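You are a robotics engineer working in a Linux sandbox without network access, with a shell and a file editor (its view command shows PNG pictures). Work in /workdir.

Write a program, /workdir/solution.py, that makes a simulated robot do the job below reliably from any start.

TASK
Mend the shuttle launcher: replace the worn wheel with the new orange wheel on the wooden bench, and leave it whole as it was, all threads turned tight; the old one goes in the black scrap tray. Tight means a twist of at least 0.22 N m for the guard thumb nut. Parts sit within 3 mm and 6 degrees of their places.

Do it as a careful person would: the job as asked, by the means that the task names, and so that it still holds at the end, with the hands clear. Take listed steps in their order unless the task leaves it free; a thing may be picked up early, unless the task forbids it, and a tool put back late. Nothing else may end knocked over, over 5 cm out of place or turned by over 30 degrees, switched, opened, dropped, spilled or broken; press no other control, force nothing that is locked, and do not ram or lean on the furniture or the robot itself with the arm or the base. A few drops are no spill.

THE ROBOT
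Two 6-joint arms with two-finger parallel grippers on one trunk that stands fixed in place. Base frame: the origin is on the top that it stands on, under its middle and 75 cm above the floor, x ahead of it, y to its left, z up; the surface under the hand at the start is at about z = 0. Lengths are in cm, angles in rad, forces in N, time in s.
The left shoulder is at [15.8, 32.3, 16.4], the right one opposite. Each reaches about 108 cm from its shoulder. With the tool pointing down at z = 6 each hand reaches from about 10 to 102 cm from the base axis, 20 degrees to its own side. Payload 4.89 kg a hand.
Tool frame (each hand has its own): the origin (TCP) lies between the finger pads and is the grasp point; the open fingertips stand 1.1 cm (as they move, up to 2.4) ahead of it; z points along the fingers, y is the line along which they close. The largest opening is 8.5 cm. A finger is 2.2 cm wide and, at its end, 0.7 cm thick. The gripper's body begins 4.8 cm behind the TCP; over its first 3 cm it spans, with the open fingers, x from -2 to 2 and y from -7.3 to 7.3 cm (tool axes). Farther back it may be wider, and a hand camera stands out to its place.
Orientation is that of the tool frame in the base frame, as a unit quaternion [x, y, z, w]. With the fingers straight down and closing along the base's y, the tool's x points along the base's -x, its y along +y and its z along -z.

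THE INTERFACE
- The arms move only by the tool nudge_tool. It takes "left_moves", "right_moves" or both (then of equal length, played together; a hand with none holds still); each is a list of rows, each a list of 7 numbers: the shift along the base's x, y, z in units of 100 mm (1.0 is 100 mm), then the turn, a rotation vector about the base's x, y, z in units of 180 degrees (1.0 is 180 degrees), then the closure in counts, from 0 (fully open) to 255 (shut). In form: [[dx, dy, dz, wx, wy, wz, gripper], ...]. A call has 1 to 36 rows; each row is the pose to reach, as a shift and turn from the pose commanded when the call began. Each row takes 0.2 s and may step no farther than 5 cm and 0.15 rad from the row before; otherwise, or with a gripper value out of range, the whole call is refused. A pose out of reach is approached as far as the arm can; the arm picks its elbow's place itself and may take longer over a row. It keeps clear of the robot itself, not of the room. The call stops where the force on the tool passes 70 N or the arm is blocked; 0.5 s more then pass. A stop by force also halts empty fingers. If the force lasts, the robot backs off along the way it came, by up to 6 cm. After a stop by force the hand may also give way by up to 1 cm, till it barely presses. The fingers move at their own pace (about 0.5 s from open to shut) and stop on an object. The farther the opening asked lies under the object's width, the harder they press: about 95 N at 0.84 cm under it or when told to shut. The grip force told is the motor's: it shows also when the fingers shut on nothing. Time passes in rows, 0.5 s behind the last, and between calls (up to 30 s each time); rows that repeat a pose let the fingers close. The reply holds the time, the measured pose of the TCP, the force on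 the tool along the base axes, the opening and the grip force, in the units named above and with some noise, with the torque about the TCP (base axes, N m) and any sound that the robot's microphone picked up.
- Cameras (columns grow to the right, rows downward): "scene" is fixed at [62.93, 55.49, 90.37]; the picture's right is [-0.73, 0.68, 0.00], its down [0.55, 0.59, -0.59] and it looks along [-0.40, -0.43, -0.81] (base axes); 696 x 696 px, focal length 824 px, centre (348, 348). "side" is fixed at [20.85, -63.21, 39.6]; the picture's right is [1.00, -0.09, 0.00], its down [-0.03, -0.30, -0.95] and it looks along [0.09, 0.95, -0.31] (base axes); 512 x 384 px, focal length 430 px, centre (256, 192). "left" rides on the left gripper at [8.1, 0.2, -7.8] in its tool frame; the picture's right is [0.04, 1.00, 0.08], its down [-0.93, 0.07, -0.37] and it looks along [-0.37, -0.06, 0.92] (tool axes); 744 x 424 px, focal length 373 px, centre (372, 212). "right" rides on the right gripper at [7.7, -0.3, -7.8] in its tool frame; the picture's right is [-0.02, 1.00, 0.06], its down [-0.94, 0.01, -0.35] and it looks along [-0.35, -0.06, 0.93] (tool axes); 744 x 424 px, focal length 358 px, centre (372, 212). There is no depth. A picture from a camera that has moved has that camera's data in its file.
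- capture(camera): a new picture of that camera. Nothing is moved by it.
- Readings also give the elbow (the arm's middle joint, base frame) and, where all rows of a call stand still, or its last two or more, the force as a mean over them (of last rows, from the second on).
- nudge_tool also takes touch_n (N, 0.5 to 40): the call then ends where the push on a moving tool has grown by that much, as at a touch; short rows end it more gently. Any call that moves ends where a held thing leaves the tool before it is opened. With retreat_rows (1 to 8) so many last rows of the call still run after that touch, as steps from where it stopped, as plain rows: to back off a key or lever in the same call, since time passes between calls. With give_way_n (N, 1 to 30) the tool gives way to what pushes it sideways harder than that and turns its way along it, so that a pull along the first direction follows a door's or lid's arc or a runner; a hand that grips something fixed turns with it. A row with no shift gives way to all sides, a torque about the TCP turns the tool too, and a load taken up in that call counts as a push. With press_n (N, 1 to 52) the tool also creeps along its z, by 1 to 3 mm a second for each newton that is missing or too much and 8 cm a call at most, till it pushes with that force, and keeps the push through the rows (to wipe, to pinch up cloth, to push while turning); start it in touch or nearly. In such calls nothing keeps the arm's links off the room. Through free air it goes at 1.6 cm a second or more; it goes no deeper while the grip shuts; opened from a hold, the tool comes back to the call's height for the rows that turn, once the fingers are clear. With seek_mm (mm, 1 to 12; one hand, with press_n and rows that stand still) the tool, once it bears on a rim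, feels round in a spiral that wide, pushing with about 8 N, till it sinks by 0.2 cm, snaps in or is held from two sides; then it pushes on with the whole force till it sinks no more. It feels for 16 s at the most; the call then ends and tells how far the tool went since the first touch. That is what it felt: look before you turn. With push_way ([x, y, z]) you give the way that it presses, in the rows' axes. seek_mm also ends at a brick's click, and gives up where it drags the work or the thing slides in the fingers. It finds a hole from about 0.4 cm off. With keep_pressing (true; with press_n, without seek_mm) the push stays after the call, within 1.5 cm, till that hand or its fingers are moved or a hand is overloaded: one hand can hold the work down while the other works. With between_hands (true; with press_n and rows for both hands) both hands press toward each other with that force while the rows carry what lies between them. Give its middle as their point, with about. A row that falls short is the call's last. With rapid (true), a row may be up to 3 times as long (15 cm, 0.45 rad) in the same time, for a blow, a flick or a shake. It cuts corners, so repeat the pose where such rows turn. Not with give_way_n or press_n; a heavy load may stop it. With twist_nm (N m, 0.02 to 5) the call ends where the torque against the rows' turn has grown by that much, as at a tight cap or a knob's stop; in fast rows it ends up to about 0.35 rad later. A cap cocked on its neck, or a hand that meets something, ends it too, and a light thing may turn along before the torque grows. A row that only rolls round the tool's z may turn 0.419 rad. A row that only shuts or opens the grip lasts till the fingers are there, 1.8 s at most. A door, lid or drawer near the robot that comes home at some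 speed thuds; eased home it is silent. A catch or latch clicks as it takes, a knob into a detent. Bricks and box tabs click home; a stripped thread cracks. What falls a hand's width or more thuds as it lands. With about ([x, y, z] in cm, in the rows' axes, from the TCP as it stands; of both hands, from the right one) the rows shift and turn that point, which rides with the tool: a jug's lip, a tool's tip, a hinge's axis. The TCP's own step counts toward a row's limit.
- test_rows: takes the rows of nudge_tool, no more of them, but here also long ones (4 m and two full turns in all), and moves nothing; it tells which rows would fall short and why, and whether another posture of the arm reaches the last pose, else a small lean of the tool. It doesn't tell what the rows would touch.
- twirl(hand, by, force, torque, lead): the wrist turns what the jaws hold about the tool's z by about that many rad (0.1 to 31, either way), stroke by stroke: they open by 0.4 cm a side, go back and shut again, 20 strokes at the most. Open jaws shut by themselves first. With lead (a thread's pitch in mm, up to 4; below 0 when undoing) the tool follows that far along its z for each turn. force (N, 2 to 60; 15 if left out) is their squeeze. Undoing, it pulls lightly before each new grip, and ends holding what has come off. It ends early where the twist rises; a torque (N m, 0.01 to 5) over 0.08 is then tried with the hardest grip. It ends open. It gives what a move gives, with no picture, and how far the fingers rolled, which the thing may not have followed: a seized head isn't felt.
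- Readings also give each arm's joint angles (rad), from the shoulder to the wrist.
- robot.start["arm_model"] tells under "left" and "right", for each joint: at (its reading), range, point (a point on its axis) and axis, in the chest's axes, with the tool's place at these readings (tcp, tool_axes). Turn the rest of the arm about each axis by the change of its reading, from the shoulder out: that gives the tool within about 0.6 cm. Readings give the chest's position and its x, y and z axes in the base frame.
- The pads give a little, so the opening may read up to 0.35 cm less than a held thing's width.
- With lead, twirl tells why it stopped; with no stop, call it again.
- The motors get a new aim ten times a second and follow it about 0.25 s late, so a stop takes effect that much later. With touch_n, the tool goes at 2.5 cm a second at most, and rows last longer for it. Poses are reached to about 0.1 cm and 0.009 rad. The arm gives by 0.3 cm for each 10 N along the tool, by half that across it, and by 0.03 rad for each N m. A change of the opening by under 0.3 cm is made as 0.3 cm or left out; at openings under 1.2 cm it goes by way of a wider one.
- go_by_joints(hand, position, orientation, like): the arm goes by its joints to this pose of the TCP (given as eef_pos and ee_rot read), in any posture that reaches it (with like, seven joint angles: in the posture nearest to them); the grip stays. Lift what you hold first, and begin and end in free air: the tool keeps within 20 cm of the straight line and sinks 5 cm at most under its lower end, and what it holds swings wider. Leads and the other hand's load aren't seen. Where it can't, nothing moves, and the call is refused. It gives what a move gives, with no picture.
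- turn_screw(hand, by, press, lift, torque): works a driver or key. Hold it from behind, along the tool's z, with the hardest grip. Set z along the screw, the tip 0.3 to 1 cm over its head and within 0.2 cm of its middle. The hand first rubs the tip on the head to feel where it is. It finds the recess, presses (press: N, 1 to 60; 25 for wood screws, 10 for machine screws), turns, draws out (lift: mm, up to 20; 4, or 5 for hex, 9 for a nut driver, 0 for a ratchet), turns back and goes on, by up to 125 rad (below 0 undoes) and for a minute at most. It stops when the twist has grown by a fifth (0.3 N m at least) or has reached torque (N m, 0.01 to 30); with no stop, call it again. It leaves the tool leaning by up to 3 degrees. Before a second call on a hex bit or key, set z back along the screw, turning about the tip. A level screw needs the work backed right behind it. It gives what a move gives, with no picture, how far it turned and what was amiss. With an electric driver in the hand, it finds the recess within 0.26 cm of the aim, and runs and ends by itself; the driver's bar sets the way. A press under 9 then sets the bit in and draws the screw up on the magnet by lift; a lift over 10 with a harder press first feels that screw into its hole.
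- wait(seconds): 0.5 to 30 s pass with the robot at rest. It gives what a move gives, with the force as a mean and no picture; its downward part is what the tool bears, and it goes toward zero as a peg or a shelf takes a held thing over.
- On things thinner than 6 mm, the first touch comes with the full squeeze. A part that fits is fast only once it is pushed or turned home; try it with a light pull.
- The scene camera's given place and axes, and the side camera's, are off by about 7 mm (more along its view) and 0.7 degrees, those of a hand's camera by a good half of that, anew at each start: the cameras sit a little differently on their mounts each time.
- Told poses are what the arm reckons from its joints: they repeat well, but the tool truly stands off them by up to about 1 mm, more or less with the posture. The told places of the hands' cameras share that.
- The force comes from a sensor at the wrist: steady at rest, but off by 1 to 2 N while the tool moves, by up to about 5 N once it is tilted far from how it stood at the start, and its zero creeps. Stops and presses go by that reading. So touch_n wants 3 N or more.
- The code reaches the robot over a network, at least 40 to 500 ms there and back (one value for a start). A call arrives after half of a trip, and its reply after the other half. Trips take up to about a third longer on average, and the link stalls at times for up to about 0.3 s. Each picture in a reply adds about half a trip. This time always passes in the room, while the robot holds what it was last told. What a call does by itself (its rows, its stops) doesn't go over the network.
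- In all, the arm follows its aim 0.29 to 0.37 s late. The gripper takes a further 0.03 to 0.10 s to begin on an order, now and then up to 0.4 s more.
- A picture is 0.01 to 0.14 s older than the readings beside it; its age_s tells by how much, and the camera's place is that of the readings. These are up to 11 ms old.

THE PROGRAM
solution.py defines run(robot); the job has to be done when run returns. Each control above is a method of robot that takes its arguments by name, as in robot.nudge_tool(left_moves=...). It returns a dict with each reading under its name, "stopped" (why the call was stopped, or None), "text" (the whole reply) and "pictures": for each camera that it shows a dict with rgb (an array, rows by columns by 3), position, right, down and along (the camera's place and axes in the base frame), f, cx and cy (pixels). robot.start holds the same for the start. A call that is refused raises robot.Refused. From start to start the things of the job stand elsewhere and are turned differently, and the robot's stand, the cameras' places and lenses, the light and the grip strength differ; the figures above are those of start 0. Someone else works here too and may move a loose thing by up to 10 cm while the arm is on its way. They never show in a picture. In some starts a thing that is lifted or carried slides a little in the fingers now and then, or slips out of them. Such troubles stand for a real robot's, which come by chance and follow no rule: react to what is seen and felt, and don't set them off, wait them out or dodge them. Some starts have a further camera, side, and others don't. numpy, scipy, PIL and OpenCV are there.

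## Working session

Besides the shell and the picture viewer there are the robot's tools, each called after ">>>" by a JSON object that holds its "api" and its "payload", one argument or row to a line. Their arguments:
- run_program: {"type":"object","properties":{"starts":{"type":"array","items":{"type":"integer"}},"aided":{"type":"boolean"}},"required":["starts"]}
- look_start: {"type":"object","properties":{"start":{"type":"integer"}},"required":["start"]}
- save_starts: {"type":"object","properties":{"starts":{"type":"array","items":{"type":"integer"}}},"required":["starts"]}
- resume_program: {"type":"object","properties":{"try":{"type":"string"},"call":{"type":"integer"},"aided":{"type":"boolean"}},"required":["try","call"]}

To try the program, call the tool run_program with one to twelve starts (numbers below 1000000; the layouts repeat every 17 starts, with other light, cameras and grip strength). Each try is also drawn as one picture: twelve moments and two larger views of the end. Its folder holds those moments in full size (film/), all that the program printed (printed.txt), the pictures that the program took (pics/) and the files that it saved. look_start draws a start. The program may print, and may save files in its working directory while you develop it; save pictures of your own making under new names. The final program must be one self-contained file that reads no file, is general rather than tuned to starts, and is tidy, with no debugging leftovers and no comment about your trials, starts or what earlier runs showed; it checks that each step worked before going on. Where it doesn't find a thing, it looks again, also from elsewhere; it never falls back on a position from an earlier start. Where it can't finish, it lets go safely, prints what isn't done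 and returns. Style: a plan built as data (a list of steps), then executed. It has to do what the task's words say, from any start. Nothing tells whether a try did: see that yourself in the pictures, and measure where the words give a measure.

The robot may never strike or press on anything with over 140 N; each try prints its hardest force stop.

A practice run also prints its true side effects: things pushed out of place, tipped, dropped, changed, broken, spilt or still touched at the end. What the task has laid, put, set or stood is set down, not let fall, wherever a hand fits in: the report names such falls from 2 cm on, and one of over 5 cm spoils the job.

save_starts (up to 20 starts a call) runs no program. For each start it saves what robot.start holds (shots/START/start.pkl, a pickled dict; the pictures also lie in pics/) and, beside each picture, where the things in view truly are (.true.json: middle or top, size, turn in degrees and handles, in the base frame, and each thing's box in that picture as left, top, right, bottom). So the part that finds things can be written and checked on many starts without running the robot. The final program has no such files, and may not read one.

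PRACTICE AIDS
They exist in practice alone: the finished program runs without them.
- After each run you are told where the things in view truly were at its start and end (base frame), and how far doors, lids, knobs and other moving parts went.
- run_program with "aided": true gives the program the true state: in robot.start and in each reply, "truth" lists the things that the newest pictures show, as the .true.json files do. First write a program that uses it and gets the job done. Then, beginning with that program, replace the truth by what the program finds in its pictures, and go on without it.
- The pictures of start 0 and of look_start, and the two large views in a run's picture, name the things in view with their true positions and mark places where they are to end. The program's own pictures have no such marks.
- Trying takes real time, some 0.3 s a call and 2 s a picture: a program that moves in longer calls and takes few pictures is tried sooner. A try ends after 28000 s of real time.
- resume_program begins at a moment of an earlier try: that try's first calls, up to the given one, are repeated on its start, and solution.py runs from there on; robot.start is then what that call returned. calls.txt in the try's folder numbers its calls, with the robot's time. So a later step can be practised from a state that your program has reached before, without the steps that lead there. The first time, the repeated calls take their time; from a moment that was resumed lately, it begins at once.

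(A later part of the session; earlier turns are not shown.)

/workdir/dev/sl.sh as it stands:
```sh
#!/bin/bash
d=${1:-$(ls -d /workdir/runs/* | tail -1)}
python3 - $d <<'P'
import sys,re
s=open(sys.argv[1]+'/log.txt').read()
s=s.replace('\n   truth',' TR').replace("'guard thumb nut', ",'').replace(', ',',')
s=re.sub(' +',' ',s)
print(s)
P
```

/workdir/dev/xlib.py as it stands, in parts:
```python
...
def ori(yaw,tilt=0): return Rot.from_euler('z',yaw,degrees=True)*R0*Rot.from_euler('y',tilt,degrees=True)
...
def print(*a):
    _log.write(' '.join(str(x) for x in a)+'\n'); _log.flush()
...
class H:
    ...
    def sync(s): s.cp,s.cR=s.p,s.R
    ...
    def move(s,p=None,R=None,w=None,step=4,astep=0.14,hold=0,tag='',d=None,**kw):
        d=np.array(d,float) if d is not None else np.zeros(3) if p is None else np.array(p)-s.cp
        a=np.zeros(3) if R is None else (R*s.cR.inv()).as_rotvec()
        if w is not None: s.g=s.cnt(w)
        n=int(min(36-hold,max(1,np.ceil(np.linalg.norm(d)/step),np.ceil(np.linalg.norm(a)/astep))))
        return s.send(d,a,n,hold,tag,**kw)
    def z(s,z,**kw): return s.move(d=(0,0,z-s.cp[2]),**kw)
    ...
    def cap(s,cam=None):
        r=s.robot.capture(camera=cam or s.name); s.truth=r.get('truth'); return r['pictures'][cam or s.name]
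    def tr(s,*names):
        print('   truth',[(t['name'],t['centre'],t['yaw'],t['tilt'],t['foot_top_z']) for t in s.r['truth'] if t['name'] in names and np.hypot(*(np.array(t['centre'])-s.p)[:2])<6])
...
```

View /workdir/v/a.jpg

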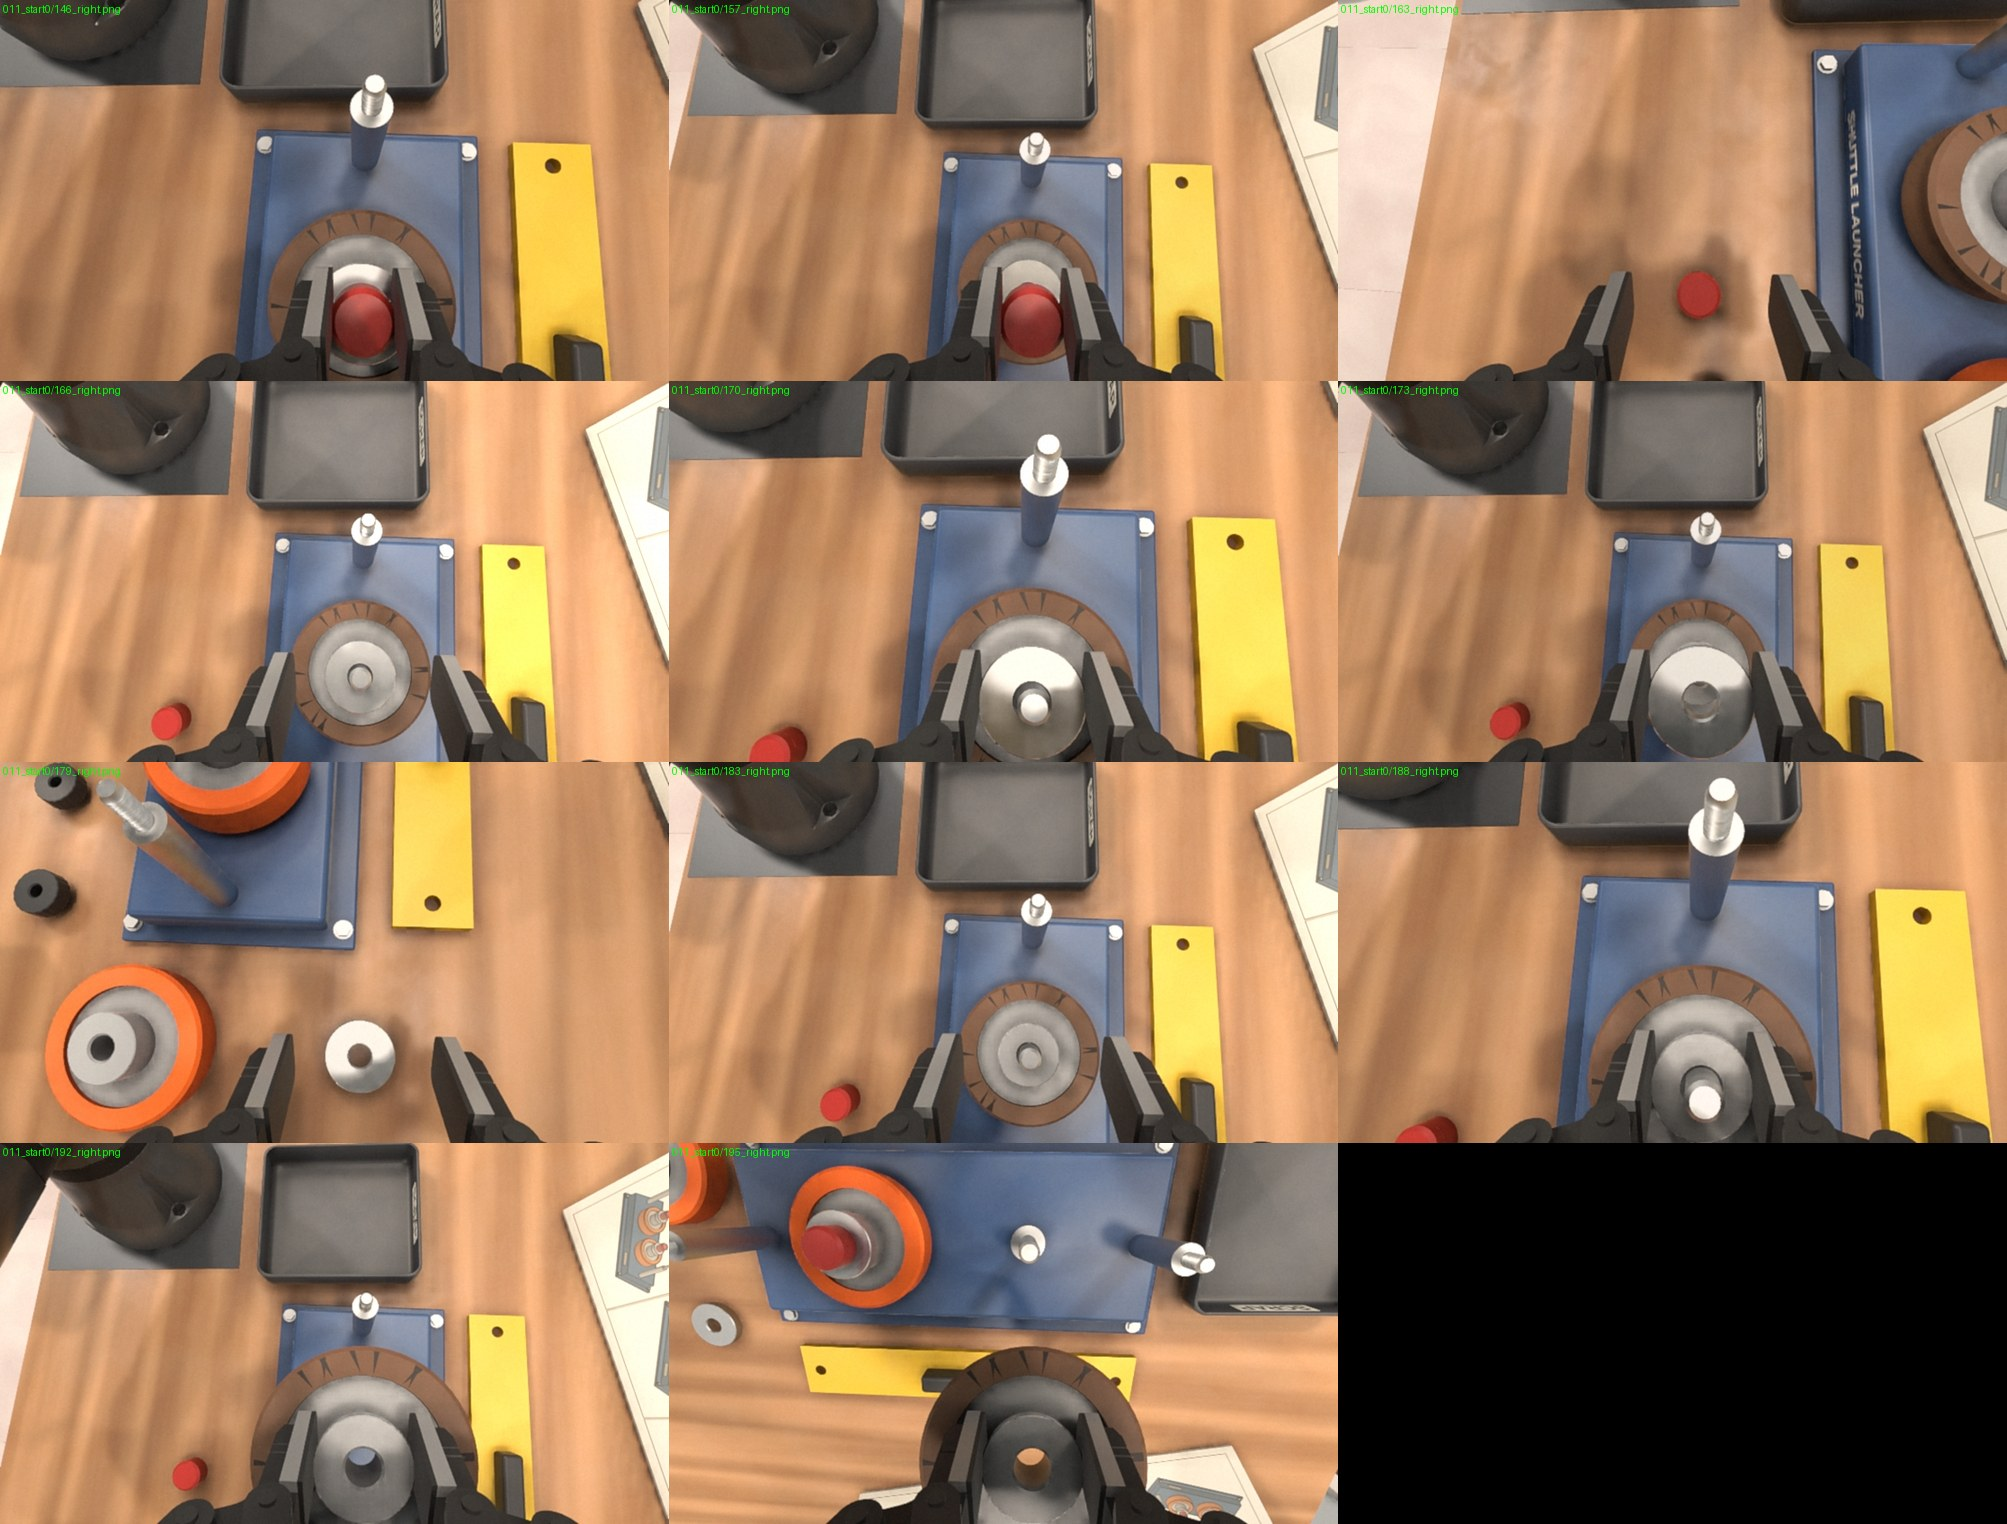

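```bash
cd /workdir && cat > dev/x1.py <<'E'
def run(robot):
    h=H(robot,'right'); C,Fl,W,O,G='spindle cap','wheel flange','worn wheel','orange wheel','wheel guard'
    h.g=255
    c=np.array((27.87,17.8,0))
    h.move(R=ori(-90,30)); h.move((26.1,37.2,19)); h.z(6); h.z(4,touch_n=4,step=0.2,tag='tray'); h.tr(W); h.move(w=5.3); h.z(19); h.cap()
    h.move((21.5,-10.5,19)); h.cap(); h.z(10); h.cap(); h.z(4.55); h.move(w=0,tag='grip'); h.cap(); h.z(19)
    h.move(c+(0.4,0,19))
    for off in (0.4,0.3,0.2,0.1):
        h.z(14); h.move(c+(off,0,14),hold=1); h.z(12,touch_n=4,step=0.2,tag=f'wheel {off}'); h.tr(O)
    h.z(7,touch_n=5,step=0.4,tag='down'); h.tr(O); h.move(w=5.3); h.z(16); h.cap()
    h.move((35,-11,16)); h.z(2.6); h.move(w=3.5,tag='flgrip'); h.cap(); h.z(16); h.move(c+(0.4,0,16))
    for off in (0.4,0.3,0.2,0.1):
        h.z(12.2); h.move(c+(0,off,12.2),hold=1); h.z(9,touch_n=4,step=0.2,tag=f'flange {off}'); h.tr(Fl)
    h.move(w=5.3); h.z(16); h.cap()
    h.move((13.1,13,16),w=4); h.z(2.81); h.move(w=0,tag='capgrip'); h.cap(); h.z(16); h.move(c+(0.4,0,16))
    for off in (0.4,0.3,0.2,0.1,0):
        h.z(12.4); h.move(c+(0,off,12.4),hold=1); h.z(9,touch_n=4,step=0.15,tag=f'cap {off}'); h.tr(C)
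    for k in range(5): h.move(d=(0,0,-0.4),step=0.2,hold=2,tag='push'); h.tr(C)
    h.sync(); h.move(d=(0,0,1.2),hold=2,tag='rel'); h.move(w=4); h.sync(); h.z(17); h.cap()
    h.move((40,12,17),R=ori(-92,30),w=3.5); h.cap(); h.z(3.7); h.move(w=0,tag='ggrip'); h.cap(); h.z(17,step=2)
    g=np.array((27.65,12,0))
    for off in ((0.3,0),(0.2,0),(0,0.3),(0,0.2),(0.1,0.1),(0,0)):
        h.z(16.2); h.move(g+(*off,16.2),hold=1); h.z(13,touch_n=4,step=0.2,tag=f'guard {off}'); h.tr(G)
    h.move(w=3.5); h.z(20,tag='end'); h.tr(G)
E
cat dev/xlib.py dev/kin.py dev/x1.py > solution.py
```

```text
(no output)
```

>>> {"api": "resume_program", "payload": {
  "try": "011_start0",
  "call": 165,
  "aided": true
}}

```text
start 0: the program ran to its end; ended at 401 s after 109 calls; force stops 0; side effects: none; picture: runs/012_start0/film.png
truly, at the start (base frame, cm): wheel guard middle [27.6, 12.0, 11.6], turned -92.0 degrees; orange wheel middle [21.5, -10.5, 1.8], turned 129.0 degrees; wheel flange middle [27.9, 17.8, 7.4], turned -92.0 degrees; orange wheel middle [27.4, 6.2, 5.1], turned -92.0 degrees; wheel flange middle [27.4, 6.2, 7.4], turned -92.0 degrees; guard thumb nut middle [28.2, 25.8, 11.7], turned -92.0 degrees; guard thumb nut middle [27.1, -1.8, 11.7], turned -92.0 degrees; worn wheel middle [27.9, 17.8, 5.1], turned -92.0 degrees; black scrap tray top [26.1, 37.2, 0.4], turned -90.0 degrees; leaflet middle [60.3, 20.2, 12.5], turned -79.0 degrees; light switch rocker middle [78.5, 60.1, 44.3], turned to 7.0 degrees (shut -7.0, open 7.0); scrap tray middle [26.1, 37.2, 1.4], turned -90.0 degrees; thread spool middle [28.1, -23.6, 2.6], turned 106.0 degrees; spool cap middle [35.5, -26.4, 0.8], turned 80.0 degrees
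truly, at the end (base frame, cm): wheel guard middle [27.8, 12.0, 13.4], turned -87.0 degrees; orange wheel middle [21.5, -10.5, 1.8], turned 129.0 degrees; wheel flange middle [27.9, 17.8, 3.7], turned -109.0 degrees; orange wheel middle [27.4, 6.2, 5.1], turned -92.0 degrees; wheel flange middle [27.4, 6.2, 7.4], turned -92.0 degrees; spindle cap middle [27.9, 17.8, 8.8], turned -92.0 degrees; guard thumb nut middle [14.0, 6.9, 0.8], turned -56.0 degrees; spindle cap middle [27.4, 6.2, 8.7], turned -92.0 degrees; guard thumb nut middle [14.0, -1.0, 0.8], turned -40.0 degrees; worn wheel middle [26.1, 37.2, 2.2], turned -92.0 degrees; black scrap tray top [26.1, 37.3, 0.4], turned -90.0 degrees; scrap tray middle [26.1, 37.3, 1.4], turned -90.0 degrees; leaflet middle [60.3, 20.2, 12.5], turned -79.0 degrees; thread spool middle [28.1, -23.6, 2.6], turned 106.0 degrees; spool cap middle [35.5, -26.4, 0.8], turned 80.0 degrees
truly, parts that move: light switch rocker turns from -7 (shut) to 7 (open) degrees: 7 at the start, 7 to 7 on the way, 7 at the end
```

```bash
cd /workdir; dev/sl.sh | sed -e 's/stopped in row [0-9]* (right hand)://; s/q6=[^ ]*//' | cut -c1-300; d=$(ls -d runs/* | tail -1); tail -1 $d/calls.txt
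```

```text
tray t=267.2/59 p=[26.14 37.23 4.99]  F=[-0.1 0.5 -0.8] T=[0.01,-0.03,0.0] w=3.67 gf=93.6  TOUCH TR [('worn wheel',[26.1,37.2,2.2],-92.0,0,[0.4,4.1])]
 t=275.2/65 p=[ 21.46 -10.53 7.66]  F=[-0.7 0.9 -0.9] T=[-0.1,-0.12,-0.02] w=5.37 gf=0.0 right hand out of reach,approached as far as the arm can: row 1 (row 1: the arm would meet the robot's body; short by 0.3 cm and 0.0 rad)
grip t=276.5/65 p=[ 21.45 -10.54 7.61]  F=[-0.82 0.58 -0.81] T=[-0.07,-0.11,-0.01] w=0.0 gf=75.7 
wheel 0.4 t=285.3/71 p=[28.22 17.82 15.06]  F=[-0.6 1.1 -1.1] T=[-0.12,-0.09,-0.01] w=0.0 gf=75.8 TR []
wheel 0.3 t=289.9/74 p=[28.07 17.83 15.06]  F=[-0.1 0.9 -0.9] T=[-0.08,-0.04,0.02] w=0.0 gf=75.5 TR []
wheel 0.2 t=294.4/77 p=[28.02 17.76 15.05]  F=[-0.5 0.2 -1. ] T=[0.0,-0.1,-0.01] w=0.0 gf=74.9 TR []
wheel 0.1 t=299.0/79 p=[27.91 17.84 15.06]  F=[-0.4 0.9 -1.4] T=[-0.07,-0.07,0.01] w=0.0 gf=75.5 TR []
down t=301.8/81 p=[27.87 17.8 11.43]  F=[-0.3 0.9 -0.2] T=[-0.07,-0.12,-0.02] w=0.0 gf=75.2  TOUCH TR []
flgrip t=309.4/86 p=[ 35.01 -11.06 2.62]  F=[-0.67 0.52 -0.62] T=[-0.01,-0.12,-0.01] w=4.07 gf=42.6 
flange 0.4 t=316.9/94 p=[27.88 18.21 11.43]  F=[-0.3 0.6 -0.8] T=[-0.06,-0.1,0.0] w=4.07 gf=42.3  TOUCH TR [('wheel flange',[27.9,18.2,9.2],-92.0,0,[8.8,9.6])]
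flange 0.3 t=320.7/97 p=[27.87 18.08 11.43]  F=[-0.6 0.6 -1.1] T=[-0.04,-0.1,-0.01] w=4.07 gf=42.4  TOUCH TR [('wheel flange',[27.9,18.1,9.2],-92.0,2,[8.7,9.7])]
flange 0.2 t=324.5/101 p=[27.88 17.94 11.27]  F=[-0.3 0.2 -0.8] T=[-0.08,-0.09,-0.02] w=4.07 gf=42.5  TOUCH TR [('wheel flange',[27.9,18.0,9.0],-92.0,2,[8.5,9.5])]
flange 0.1 t=328.3/105 p=[27.85 17.91 11.26]  F=[-0.4 0. -1.5] T=[-0.01,-0.08,-0.01] w=4.07 gf=42.8  TOUCH TR [('wheel flange',[27.8,18.0,9.0],-92.0,3,[8.5,9.5])]
capgrip t=334.5/109 p=[13.06 13.01 2.85]  F=[-0.76 0.75 -0.38] T=[-0.05,-0.13,0.0] w=2.44 gf=95.1 
cap 0.4 t=341.5/117 p=[27.92 18.24 11.65]  F=[-0.6 0.5 -0.8] T=[-0.01,-0.12,-0.01] w=2.44 gf=94.5  TOUCH TR [('spindle cap',[27.9,18.3,9.7],-93.0,0,[8.8,10.5])]
cap 0.3 t=345.6/121 p=[27.91 18.12 11.65]  F=[-0.7 0.6 -0.8] T=[-0.04,-0.12,-0.04] w=2.44 gf=94.4  TOUCH TR [('spindle cap',[27.9,18.1,9.7],-93.0,0,[8.8,10.5])]
cap 0.2 t=349.7/124 p=[27.8 17.95 11.59]  F=[-0.7 0.1 -1.3] T=[-0.03,-0.16,-0.01] w=2.44 gf=95.1  TOUCH TR [('spindle cap',[27.8,18.0,9.6],-93.0,0,[8.7,10.5])]
cap 0.1 t=353.8/128 p=[27.85 17.88 11.48]  F=[-0.4 0.6 -0.7] T=[-0.1,-0.07,-0.01] w=2.44 gf=94.9  TOUCH TR [('spindle cap',[27.8,17.9,9.5],-93.0,0,[8.6,10.4])]
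cap 0 t=358.9/133 p=[27.89 17.78 10.79]  F=[-0.2 1.1 -0.7] T=[-0.1,-0.06,0.0] w=2.44 gf=94.8  TOUCH TR [('spindle cap',[27.9,17.8,8.8],-93.0,0,[7.9,9.7])]
push t=360.4/135 p=[27.9 17.78 10.78]  F=[-1.73 -0.94 7.72] T=[-0.09,-0.01,0.0] w=2.44 gf=94.7 TR [('spindle cap',[27.9,17.8,8.8],-93.0,0,[7.9,9.7])]
push t=361.8/136 p=[27.91 17.78 10.77]  F=[-3.15 -2.07 16.4 ] T=[-0.13,0.01,-0.01] w=2.44 gf=94.2 TR [('spindle cap',[27.9,17.8,8.8],-93.0,0,[7.9,9.7])]
push t=363.3/138 p=[27.9 17.78 10.76]  F=[-2.9 -5.14 25.06] T=[-0.21,0.01,-0.01] w=2.44 gf=94.5 TR [('spindle cap',[27.9,17.8,8.8],-93.0,0,[7.9,9.7])]
push t=364.7/139 p=[27.9 17.77 10.76]  F=[-4.26 -6.06 33.67] T=[-0.25,0.08,0.0] w=2.44 gf=94.4 TR [('spindle cap',[27.9,17.8,8.8],-93.0,0,[7.9,9.7])]
push t=366.2/141 p=[27.89 17.76 10.75]  F=[-5.53 -7.34 42.48] T=[-0.24,0.06,0.0] w=2.44 gf=95.5 TR [('spindle cap',[27.9,17.8,8.8],-93.0,1,[7.9,9.6])]
rel t=367.4/142 p=[27.9 17.78 10.77]  F=[-2.03 -3.48 16.95] T=[-0.14,-0.03,0.0] w=2.44 gf=95.0 
ggrip t=374.9/148 p=[40.07 12.05 3.45]  F=[-0.8 -1.03 12.21] T=[-0.86,0.26,-0.07] w=1.65 gf=94.2 
guard (0.3,0) t=380.9/154 p=[28.48 12.38 15.5 ]  F=[ 6.9 0.1 -4. ] T=[0.05,-0.36,1.06] w=1.67 gf=95.1  TOUCH TR [('wheel guard',[28.5,12.5,13.4],-85.0,2,[11.9,15.0])]
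guard (0.2,0) t=384.5/158 p=[27.8 12.03 15.5 ]  F=[-0.3 0.5 -3.3] T=[-0.01,-0.05,-0.02] w=1.65 gf=94.7  TOUCH TR [('wheel guard',[27.8,12.1,13.4],-87.0,1,[11.9,14.9])]
guard (0,0.3) t=388.1/161 p=[27.58 12.28 15.48]  F=[-0.9 0.6 -3. ] T=[-0.06,-0.13,-0.04] w=1.65 gf=94.5  TOUCH TR [('wheel guard',[27.6,12.4,13.4],-87.0,1,[11.9,14.9])]
guard (0,0.2) t=391.7/164 p=[27.73 12.21 15.49]  F=[-1.1 0.5 -2.9] T=[-0.04,-0.15,-0.05] w=1.65 gf=94.6  TOUCH TR [('wheel guard',[27.7,12.3,13.4],-87.0,1,[11.9,14.9])]
guard (0.1,0.1) t=395.4/167 p=[27.68 12.16 15.5 ]  F=[-0.8 0.4 -3.5] T=[0.02,-0.11,-0.03] w=1.65 gf=94.9  TOUCH TR [('wheel guard',[27.7,12.2,13.4],-87.0,1,[11.9,14.9])]
guard (0,0) t=399.0/170 p=[27.73 11.93 15.46]  F=[-0.3 0.6 -2. ] T=[0.0,-0.08,0.0] w=1.65 gf=94.8  TOUCH TR [('wheel guard',[27.8,12.0,13.4],-87.0,1,[11.9,14.9])]
end t=401.1/172 p=[27.71 11.88 19.99]  F=[-0.6 0.8 -1.6] T=[-0.04,-0.12,-0.03] w=3.52 gf=0.1 TR [('wheel guard',[27.8,12.0,13.4],-87.0,0,[12.0,14.8])]

274 401.1 s nudge_tool
```

```bash
cd /workdir && cat > dev/x1.py <<'E'
def run(robot):
    h=H(robot,'right'); C,Fl,W,O,G='spindle cap','wheel flange','worn wheel','orange wheel','wheel guard'
    h.g=255; DN=[0,0,-1]
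    c=np.array((27.87,17.8,0))
    def resync(): h.move(hold=2); h.sync()
    h.move(R=ori(-90,30)); h.move((26.1,37.2,19)); h.z(6); h.z(4,touch_n=4,step=0.2); h.move(w=5.3); h.z(19)
    b=np.array((27,17,19.))
    def err(): return np.r_[h.p-h.cp,(h.R*h.cR.inv()).as_rotvec()*100]
    for d in ((3,0,0),(-3,0,0),(0,3,0),(0,0,3),(0,0,3)):
        h.move(b+d); h.move(b); e=err(); h.move(hold=1); e2=err(); h.move(hold=5); print(d,e,e2,err())
    o=[]
    for k in range(12):
        h.move(d=(0.03 if k<6 else -0.03,0,0)); o.append(h.p[0]-b[0])
    print(np.array(o))
    h.move((21.5,-10.5,19),R=ori(0,30)); h.z(10); h.cap(); h.z(4.55); h.move(w=0,tag='grip'); h.cap(); h.z(19)
    h.move(c+(0.4,0,19),R=ori(-90,30))
    for off in (0.3,0.2,0.1):
        h.z(14); h.move(c+(off,0,14),hold=1); h.z(12,touch_n=4,step=0.2,tag=f'wheel {off}'); h.tr(O)
    h.z(14); h.move(c+(0.25,0.25,13.5),hold=1); h.move(hold=2,press_n=8,seek_mm=5,push_way=DN,tag='seek'); h.tr(O)
    h.z(7,touch_n=5,step=0.4,tag='down'); h.tr(O); h.move(w=5.3); h.z(16); resync(); h.cap()
    h.move((35,-11,16)); h.z(2.6); h.move(w=0,tag='flgrip'); h.z(16); h.move(c+(0.4,0,16))
    h.move(c+(0.2,0.25,11.7),hold=1); h.move(hold=2,press_n=8,seek_mm=5,push_way=DN,tag='seek'); h.tr(Fl)
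    h.move(w=5.3); h.z(16); resync(); h.cap()
    h.move((13.1,13,16),w=4); h.z(2.81); h.move(w=0,tag='capgrip'); h.z(16); h.move(c+(0.4,0,16))
    h.move(c+(0.2,0.2,11.9),hold=1); h.move(hold=2,press_n=10,seek_mm=5,push_way=DN,tag='seek'); h.tr(C)
    for k in range(5): h.move(d=(0,0,-0.4),step=0.2,hold=2,tag='push'); h.tr(C)
    h.move(d=(0,0,2.3),hold=2,tag='rel'); h.tr(C); h.move(d=(0,0,-0.3)); h.move(w=4); h.z(17); resync(); h.cap()
    h.move((40,12,17),R=ori(-92,30),w=3.5); h.cap(); h.z(3.7); h.move(w=0,tag='ggrip'); h.cap(); h.z(17.5,step=2)
    g=np.array((27.65,12,0)); h.move(g+(0,0,17.5))
    for off in ((0.3,0),(0.2,0),(0,0.3),(0,0.2),(0.1,0.1),(0,0)):
        h.z(16.2); h.move(g+(*off,16.2),hold=1); h.z(13,touch_n=4,step=0.2,tag=f'guard {off}'); h.tr(G)
    h.move(w=3.5); h.z(20,tag='end'); h.tr(G)
E
cat dev/xlib.py dev/kin.py dev/x1.py > solution.py
```

```text
(no output)
```

>>> {"api": "resume_program", "payload": {
  "try": "011_start0",
  "call": 165,
  "aided": true
}}

```text
start 0: the program ran to its end; ended at 424 s after 119 calls; force stops 0; side effects: none; picture: runs/013_start0/film.png
truly, at the start (base frame, cm): wheel guard middle [27.6, 12.0, 11.6], turned -92.0 degrees; orange wheel middle [21.5, -10.5, 1.8], turned 129.0 degrees; wheel flange middle [27.9, 17.8, 7.4], turned -92.0 degrees; orange wheel middle [27.4, 6.2, 5.1], turned -92.0 degrees; wheel flange middle [27.4, 6.2, 7.4], turned -92.0 degrees; guard thumb nut middle [28.2, 25.8, 11.7], turned -92.0 degrees; guard thumb nut middle [27.1, -1.8, 11.7], turned -92.0 degrees; worn wheel middle [27.9, 17.8, 5.1], turned -92.0 degrees; black scrap tray top [26.1, 37.2, 0.4], turned -90.0 degrees; leaflet middle [60.3, 20.2, 12.5], turned -79.0 degrees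; light switch rocker middle [78.5, 60.1, 44.3], turned to 7.0 degrees (shut -7.0, open 7.0); scrap tray middle [26.1, 37.2, 1.4], turned -90.0 degrees; thread spool middle [28.1, -23.6, 2.6], turned 106.0 degrees; spool cap middle [35.5, -26.4, 0.8], turned 80.0 degrees
truly, at the end (base frame, cm): wheel guard middle [27.6, 12.1, 11.6], turned -92.0 degrees; orange wheel middle [27.9, 17.8, 5.1], turned 40.0 degrees; wheel flange middle [27.9, 17.8, 7.4], turned -92.0 degrees; orange wheel middle [27.4, 6.2, 5.1], turned -92.0 degrees; wheel flange middle [27.4, 6.2, 7.4], turned -92.0 degrees; spindle cap middle [27.9, 17.8, 8.8], turned -92.0 degrees; guard thumb nut middle [14.0, 6.9, 0.8], turned -56.0 degrees; spindle cap middle [27.4, 6.2, 8.7], turned -92.0 degrees; guard thumb nut middle [14.0, -1.0, 0.8], turned -40.0 degrees; worn wheel middle [26.1, 37.2, 2.2], turned -92.0 degrees; black scrap tray top [26.1, 37.3, 0.4], turned -90.0 degrees; scrap tray middle [26.1, 37.3, 1.4], turned -90.0 degrees; leaflet middle [60.3, 20.2, 12.5], turned -79.0 degrees; thread spool middle [28.1, -23.6, 2.6], turned 106.0 degrees; spool cap middle [35.5, -26.4, 0.8], turned 80.0 degrees
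truly, parts that move: light switch rocker turns from -7 (shut) to 7 (open) degrees: 7 at the start, 7 to 7 on the way, 7 at the end
```

```bash
cd /workdir; dev/sl.sh | sed -e 's/stopped in row [0-9]* (right hand)://; s/q6=[^ ]*//' | cut -c1-420; d=$(ls -d runs/* | tail -1); tail -1 $d/calls.txt
```

```text
 t=267.2/8 p=[26.14 37.23 4.99]  F=[-0.1 0.5 -0.8] T=[0.01,-0.03,0.0] w=3.67 gf=93.6  TOUCH
(3,0,0) [-0.07 -0.04 0.02 -0.86 -0.31 0.06] [-0.03 -0.05 0.01 -1.03 -0.21 0.24] [-0.03 -0.05 0.01 -1.03 -0.21 0.24]
(-3,0,0) [-0.07 -0.02 -0.02 -0.89 -0. -0. ] [-0.08 -0.03 -0.02 -1.03 -0.21 0.24] [-0.08 -0.03 -0.02 -1.03 -0.21 0.24]
(0,3,0) [-0.02 -0.02 0.02 -0.72 -0.18 0.1 ] [-0.03 -0.07 -0.04 -1.03 -0.14 -0.04] [-0.03 -0.07 -0.04 -1.03 -0.14 -0.04]
(0,0,3) [-0.05 -0.05 0. -0.76 -0.21 0.24] [-0.05 -0.06 0.01 -1.03 -0.21 0.24] [-0.05 -0.06 0. -1.03 -0.21 0.24]
(0,0,3) [-0.05 -0.02 0.04 -0.76 -0.21 0.24] [-0.06 -0.01 0.02 -1.03 -0.21 0.24] [-0.06 -0.01 0.02 -1.03 -0.21 0.24]
[-0.06 -0.05 0.09 0.09 0.09 0.09 0.09 0.09 0.09 0.09 -0.04 -0.04]
grip t=310.9/35 p=[ 21.47 -10.53 4.52]  F=[ 0.4 -0.18 -0.09] T=[-0.01,0.01,0.01] w=3.61 gf=95.5 
wheel 0.3 t=319.7/44 p=[28.1 17.8 13.2]  F=[-1.5 1.7 -1.5] T=[0.03,-0.06,-0.03] w=3.61 gf=93.9  TOUCH TR [('orange wheel',[28.0,17.7,10.5],39.0,0,[8.6,12.4])]
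wheel 0.2 t=323.5/47 p=[28.05 17.82 13.17]  F=[-2. 1.2 -1.3] T=[0.03,-0.07,0.01] w=3.61 gf=95.2  TOUCH TR [('orange wheel',[28.0,17.7,10.5],39.0,0,[8.6,12.4])]
wheel 0.1 t=327.4/50 p=[28. 17.77 13.18]  F=[-1.9 1.7 -1.7] T=[0.04,-0.07,-0.04] w=3.61 gf=95.0  TOUCH TR [('orange wheel',[28.0,17.7,10.5],39.0,0,[8.6,12.3])]
seek t=336.7/59 p=[27.94 17.88 7.81]  F=[-1.95 -0.52 0.85] T=[-0.13,-0.07,0.02] w=3.61 gf=94.2 the right tool went since the first touch: [-0.09,-0.1,-5.34] |  it sank and bears again,or is held from two sides; the commanded pose is now the measured one TR [('orange wheel',[27.9,17.8,5.1],40.0,1,[3.2,7.1])]
down t=337.7/60 p=[27.94 17.88 7.81]  F=[-0.4 0.6 -0.4] T=[-0.06,-0.09,0.0] w=3.61 gf=94.8  TOUCH TR [('orange wheel',[27.9,17.8,5.1],40.0,1,[3.2,7.1])]
flgrip t=347.3/67 p=[ 35.01 -10.99 2.62]  F=[-0.7 0.72 -0.65] T=[-0.08,-0.13,-0.03] w=4.07 gf=93.4 
seek t=357.8/77 p=[27.92 17.8 9.59]  F=[-1.09 0.35 4.24] T=[0.03,-0.14,-0.01] w=4.07 gf=93.9 the right tool went since the first touch: [-0.17,-0.34,-1.84] |  it sank and bears again,or is held from two sides; the commanded pose is now the measured one TR [('wheel flange',[27.9,17.8,7.4],-92.0,0,[6.9,7.8])]
capgrip t=365.4/82 p=[13.07 13.03 2.77]  F=[-0.58 0.9 -0.21] T=[-0.12,-0.09,-0.02] w=2.44 gf=94.3 
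seek t=376.4/93 p=[27.91 17.79 10.71]  F=[-1.7 -1.99 5.97] T=[0.02,-0.15,-0.05] w=2.44 gf=94.1 the right tool went since the first touch: [-0.14,-0.2,-0.8] |  it sank and bears again,or is held from two sides; the commanded pose is now the measured one TR [('spindle cap',[27.9,17.8,8.8],-92.0,0,[7.9,9.7])]
push t=377.9/94 p=[27.93 17.82 10.7 ]  F=[-1.83 -0.51 8.12] T=[0.02,-0.13,-0.04] w=2.44 gf=94.4 TR [('spindle cap',[27.9,17.8,8.8],-92.0,0,[7.9,9.7])]
push t=379.3/95 p=[27.94 17.81 10.7 ]  F=[-3.37 -2.31 16.8 ] T=[-0.08,-0.07,-0.04] w=2.44 gf=94.6 TR [('spindle cap',[27.9,17.8,8.8],-92.0,0,[7.9,9.7])]
push t=380.8/96 p=[27.95 17.8 10.69]  F=[-4.88 -3.62 25.51] T=[-0.1,-0.02,-0.03] w=2.44 gf=94.7 TR [('spindle cap',[27.9,17.8,8.8],-92.0,0,[7.9,9.7])]
push t=382.2/98 p=[27.94 17.79 10.68]  F=[-6.25 -4.92 34.09] T=[-0.18,0.03,-0.03] w=2.44 gf=94.6 TR [('spindle cap',[27.9,17.8,8.8],-92.0,0,[7.9,9.7])]
push t=383.7/99 p=[27.94 17.78 10.67]  F=[-7.46 -6.26 42.57] T=[-0.16,0.04,-0.04] w=2.44 gf=94.5 TR [('spindle cap',[27.9,17.8,8.8],-92.0,1,[7.9,9.6])]
rel t=384.9/100 p=[27.94 17.81 10.99]  F=[-0.61 0.52 -1.12] T=[-0.01,-0.05,-0.01] w=2.44 gf=94.5 TR [('spindle cap',[27.9,17.8,9.1],-92.0,0,[8.2,10.0])]
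ggrip t=393.3/106 p=[39.95 12. 3.72]  F=[-0.74 0.59 -0.5 ] T=[-0.01,-0.14,-0.04] w=1.65 gf=94.5 
guard (0.3,0) t=400.5/112 p=[27.94 12.02 15.66]  F=[-0.1 1. -2.6] T=[-0.14,-0.07,0.01] w=1.65 gf=94.8  TOUCH TR [('wheel guard',[27.9,12.1,13.4],-92.0,0,[11.9,14.8])]
guard (0.2,0) t=404.1/115 p=[27.83 12.01 15.56]  F=[-0.4 1.3 -0.4] T=[-0.36,-0.07,0.01] w=1.65 gf=94.3  TOUCH TR [('wheel guard',[27.8,12.1,13.3],-92.0,1,[11.7,14.9])]
guard (0,0.3) t=407.5/118 p=[27.62 12.27 15.71]  F=[ 0. 1. -3.1] T=[-0.1,-0.03,0.0] w=1.65 gf=94.6  TOUCH TR [('wheel guard',[27.6,12.3,13.4],-92.0,0,[12.0,14.9])]
guard (0,0.2) t=410.9/121 p=[27.68 12.27 15.72]  F=[-0.7 0.6 -2.2] T=[0.02,-0.12,-0.05] w=1.65 gf=95.4  TOUCH TR [('wheel guard',[27.7,12.3,13.4],-92.0,0,[12.0,14.9])]
guard (0.1,0.1) t=416.2/124 p=[27.76 12.02 13.86]  F=[-0.3 0.5 -3.1] T=[-0.02,-0.08,0.0] w=1.65 gf=94.4  TOUCH TR [('wheel guard',[27.7,12.1,11.6],-92.0,0,[10.1,13.0])]
guard (0,0) t=421.4/128 p=[27.63 12.03 13.87]  F=[-0.4 0.8 -3. ] T=[-0.08,-0.08,-0.01] w=1.65 gf=94.7  TOUCH TR [('wheel guard',[27.6,12.1,11.6],-92.0,0,[10.1,13.0])]
end t=423.6/129 p=[27.62 12.04 20.1 ]  F=[-0.5 0.5 -1.8] T=[0.02,-0.08,0.0] w=3.52 gf=0.1 TR [('wheel guard',[27.6,12.1,11.6],-92.0,0,[10.1,13.0])]

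284 423.6 s nudge_tool
```

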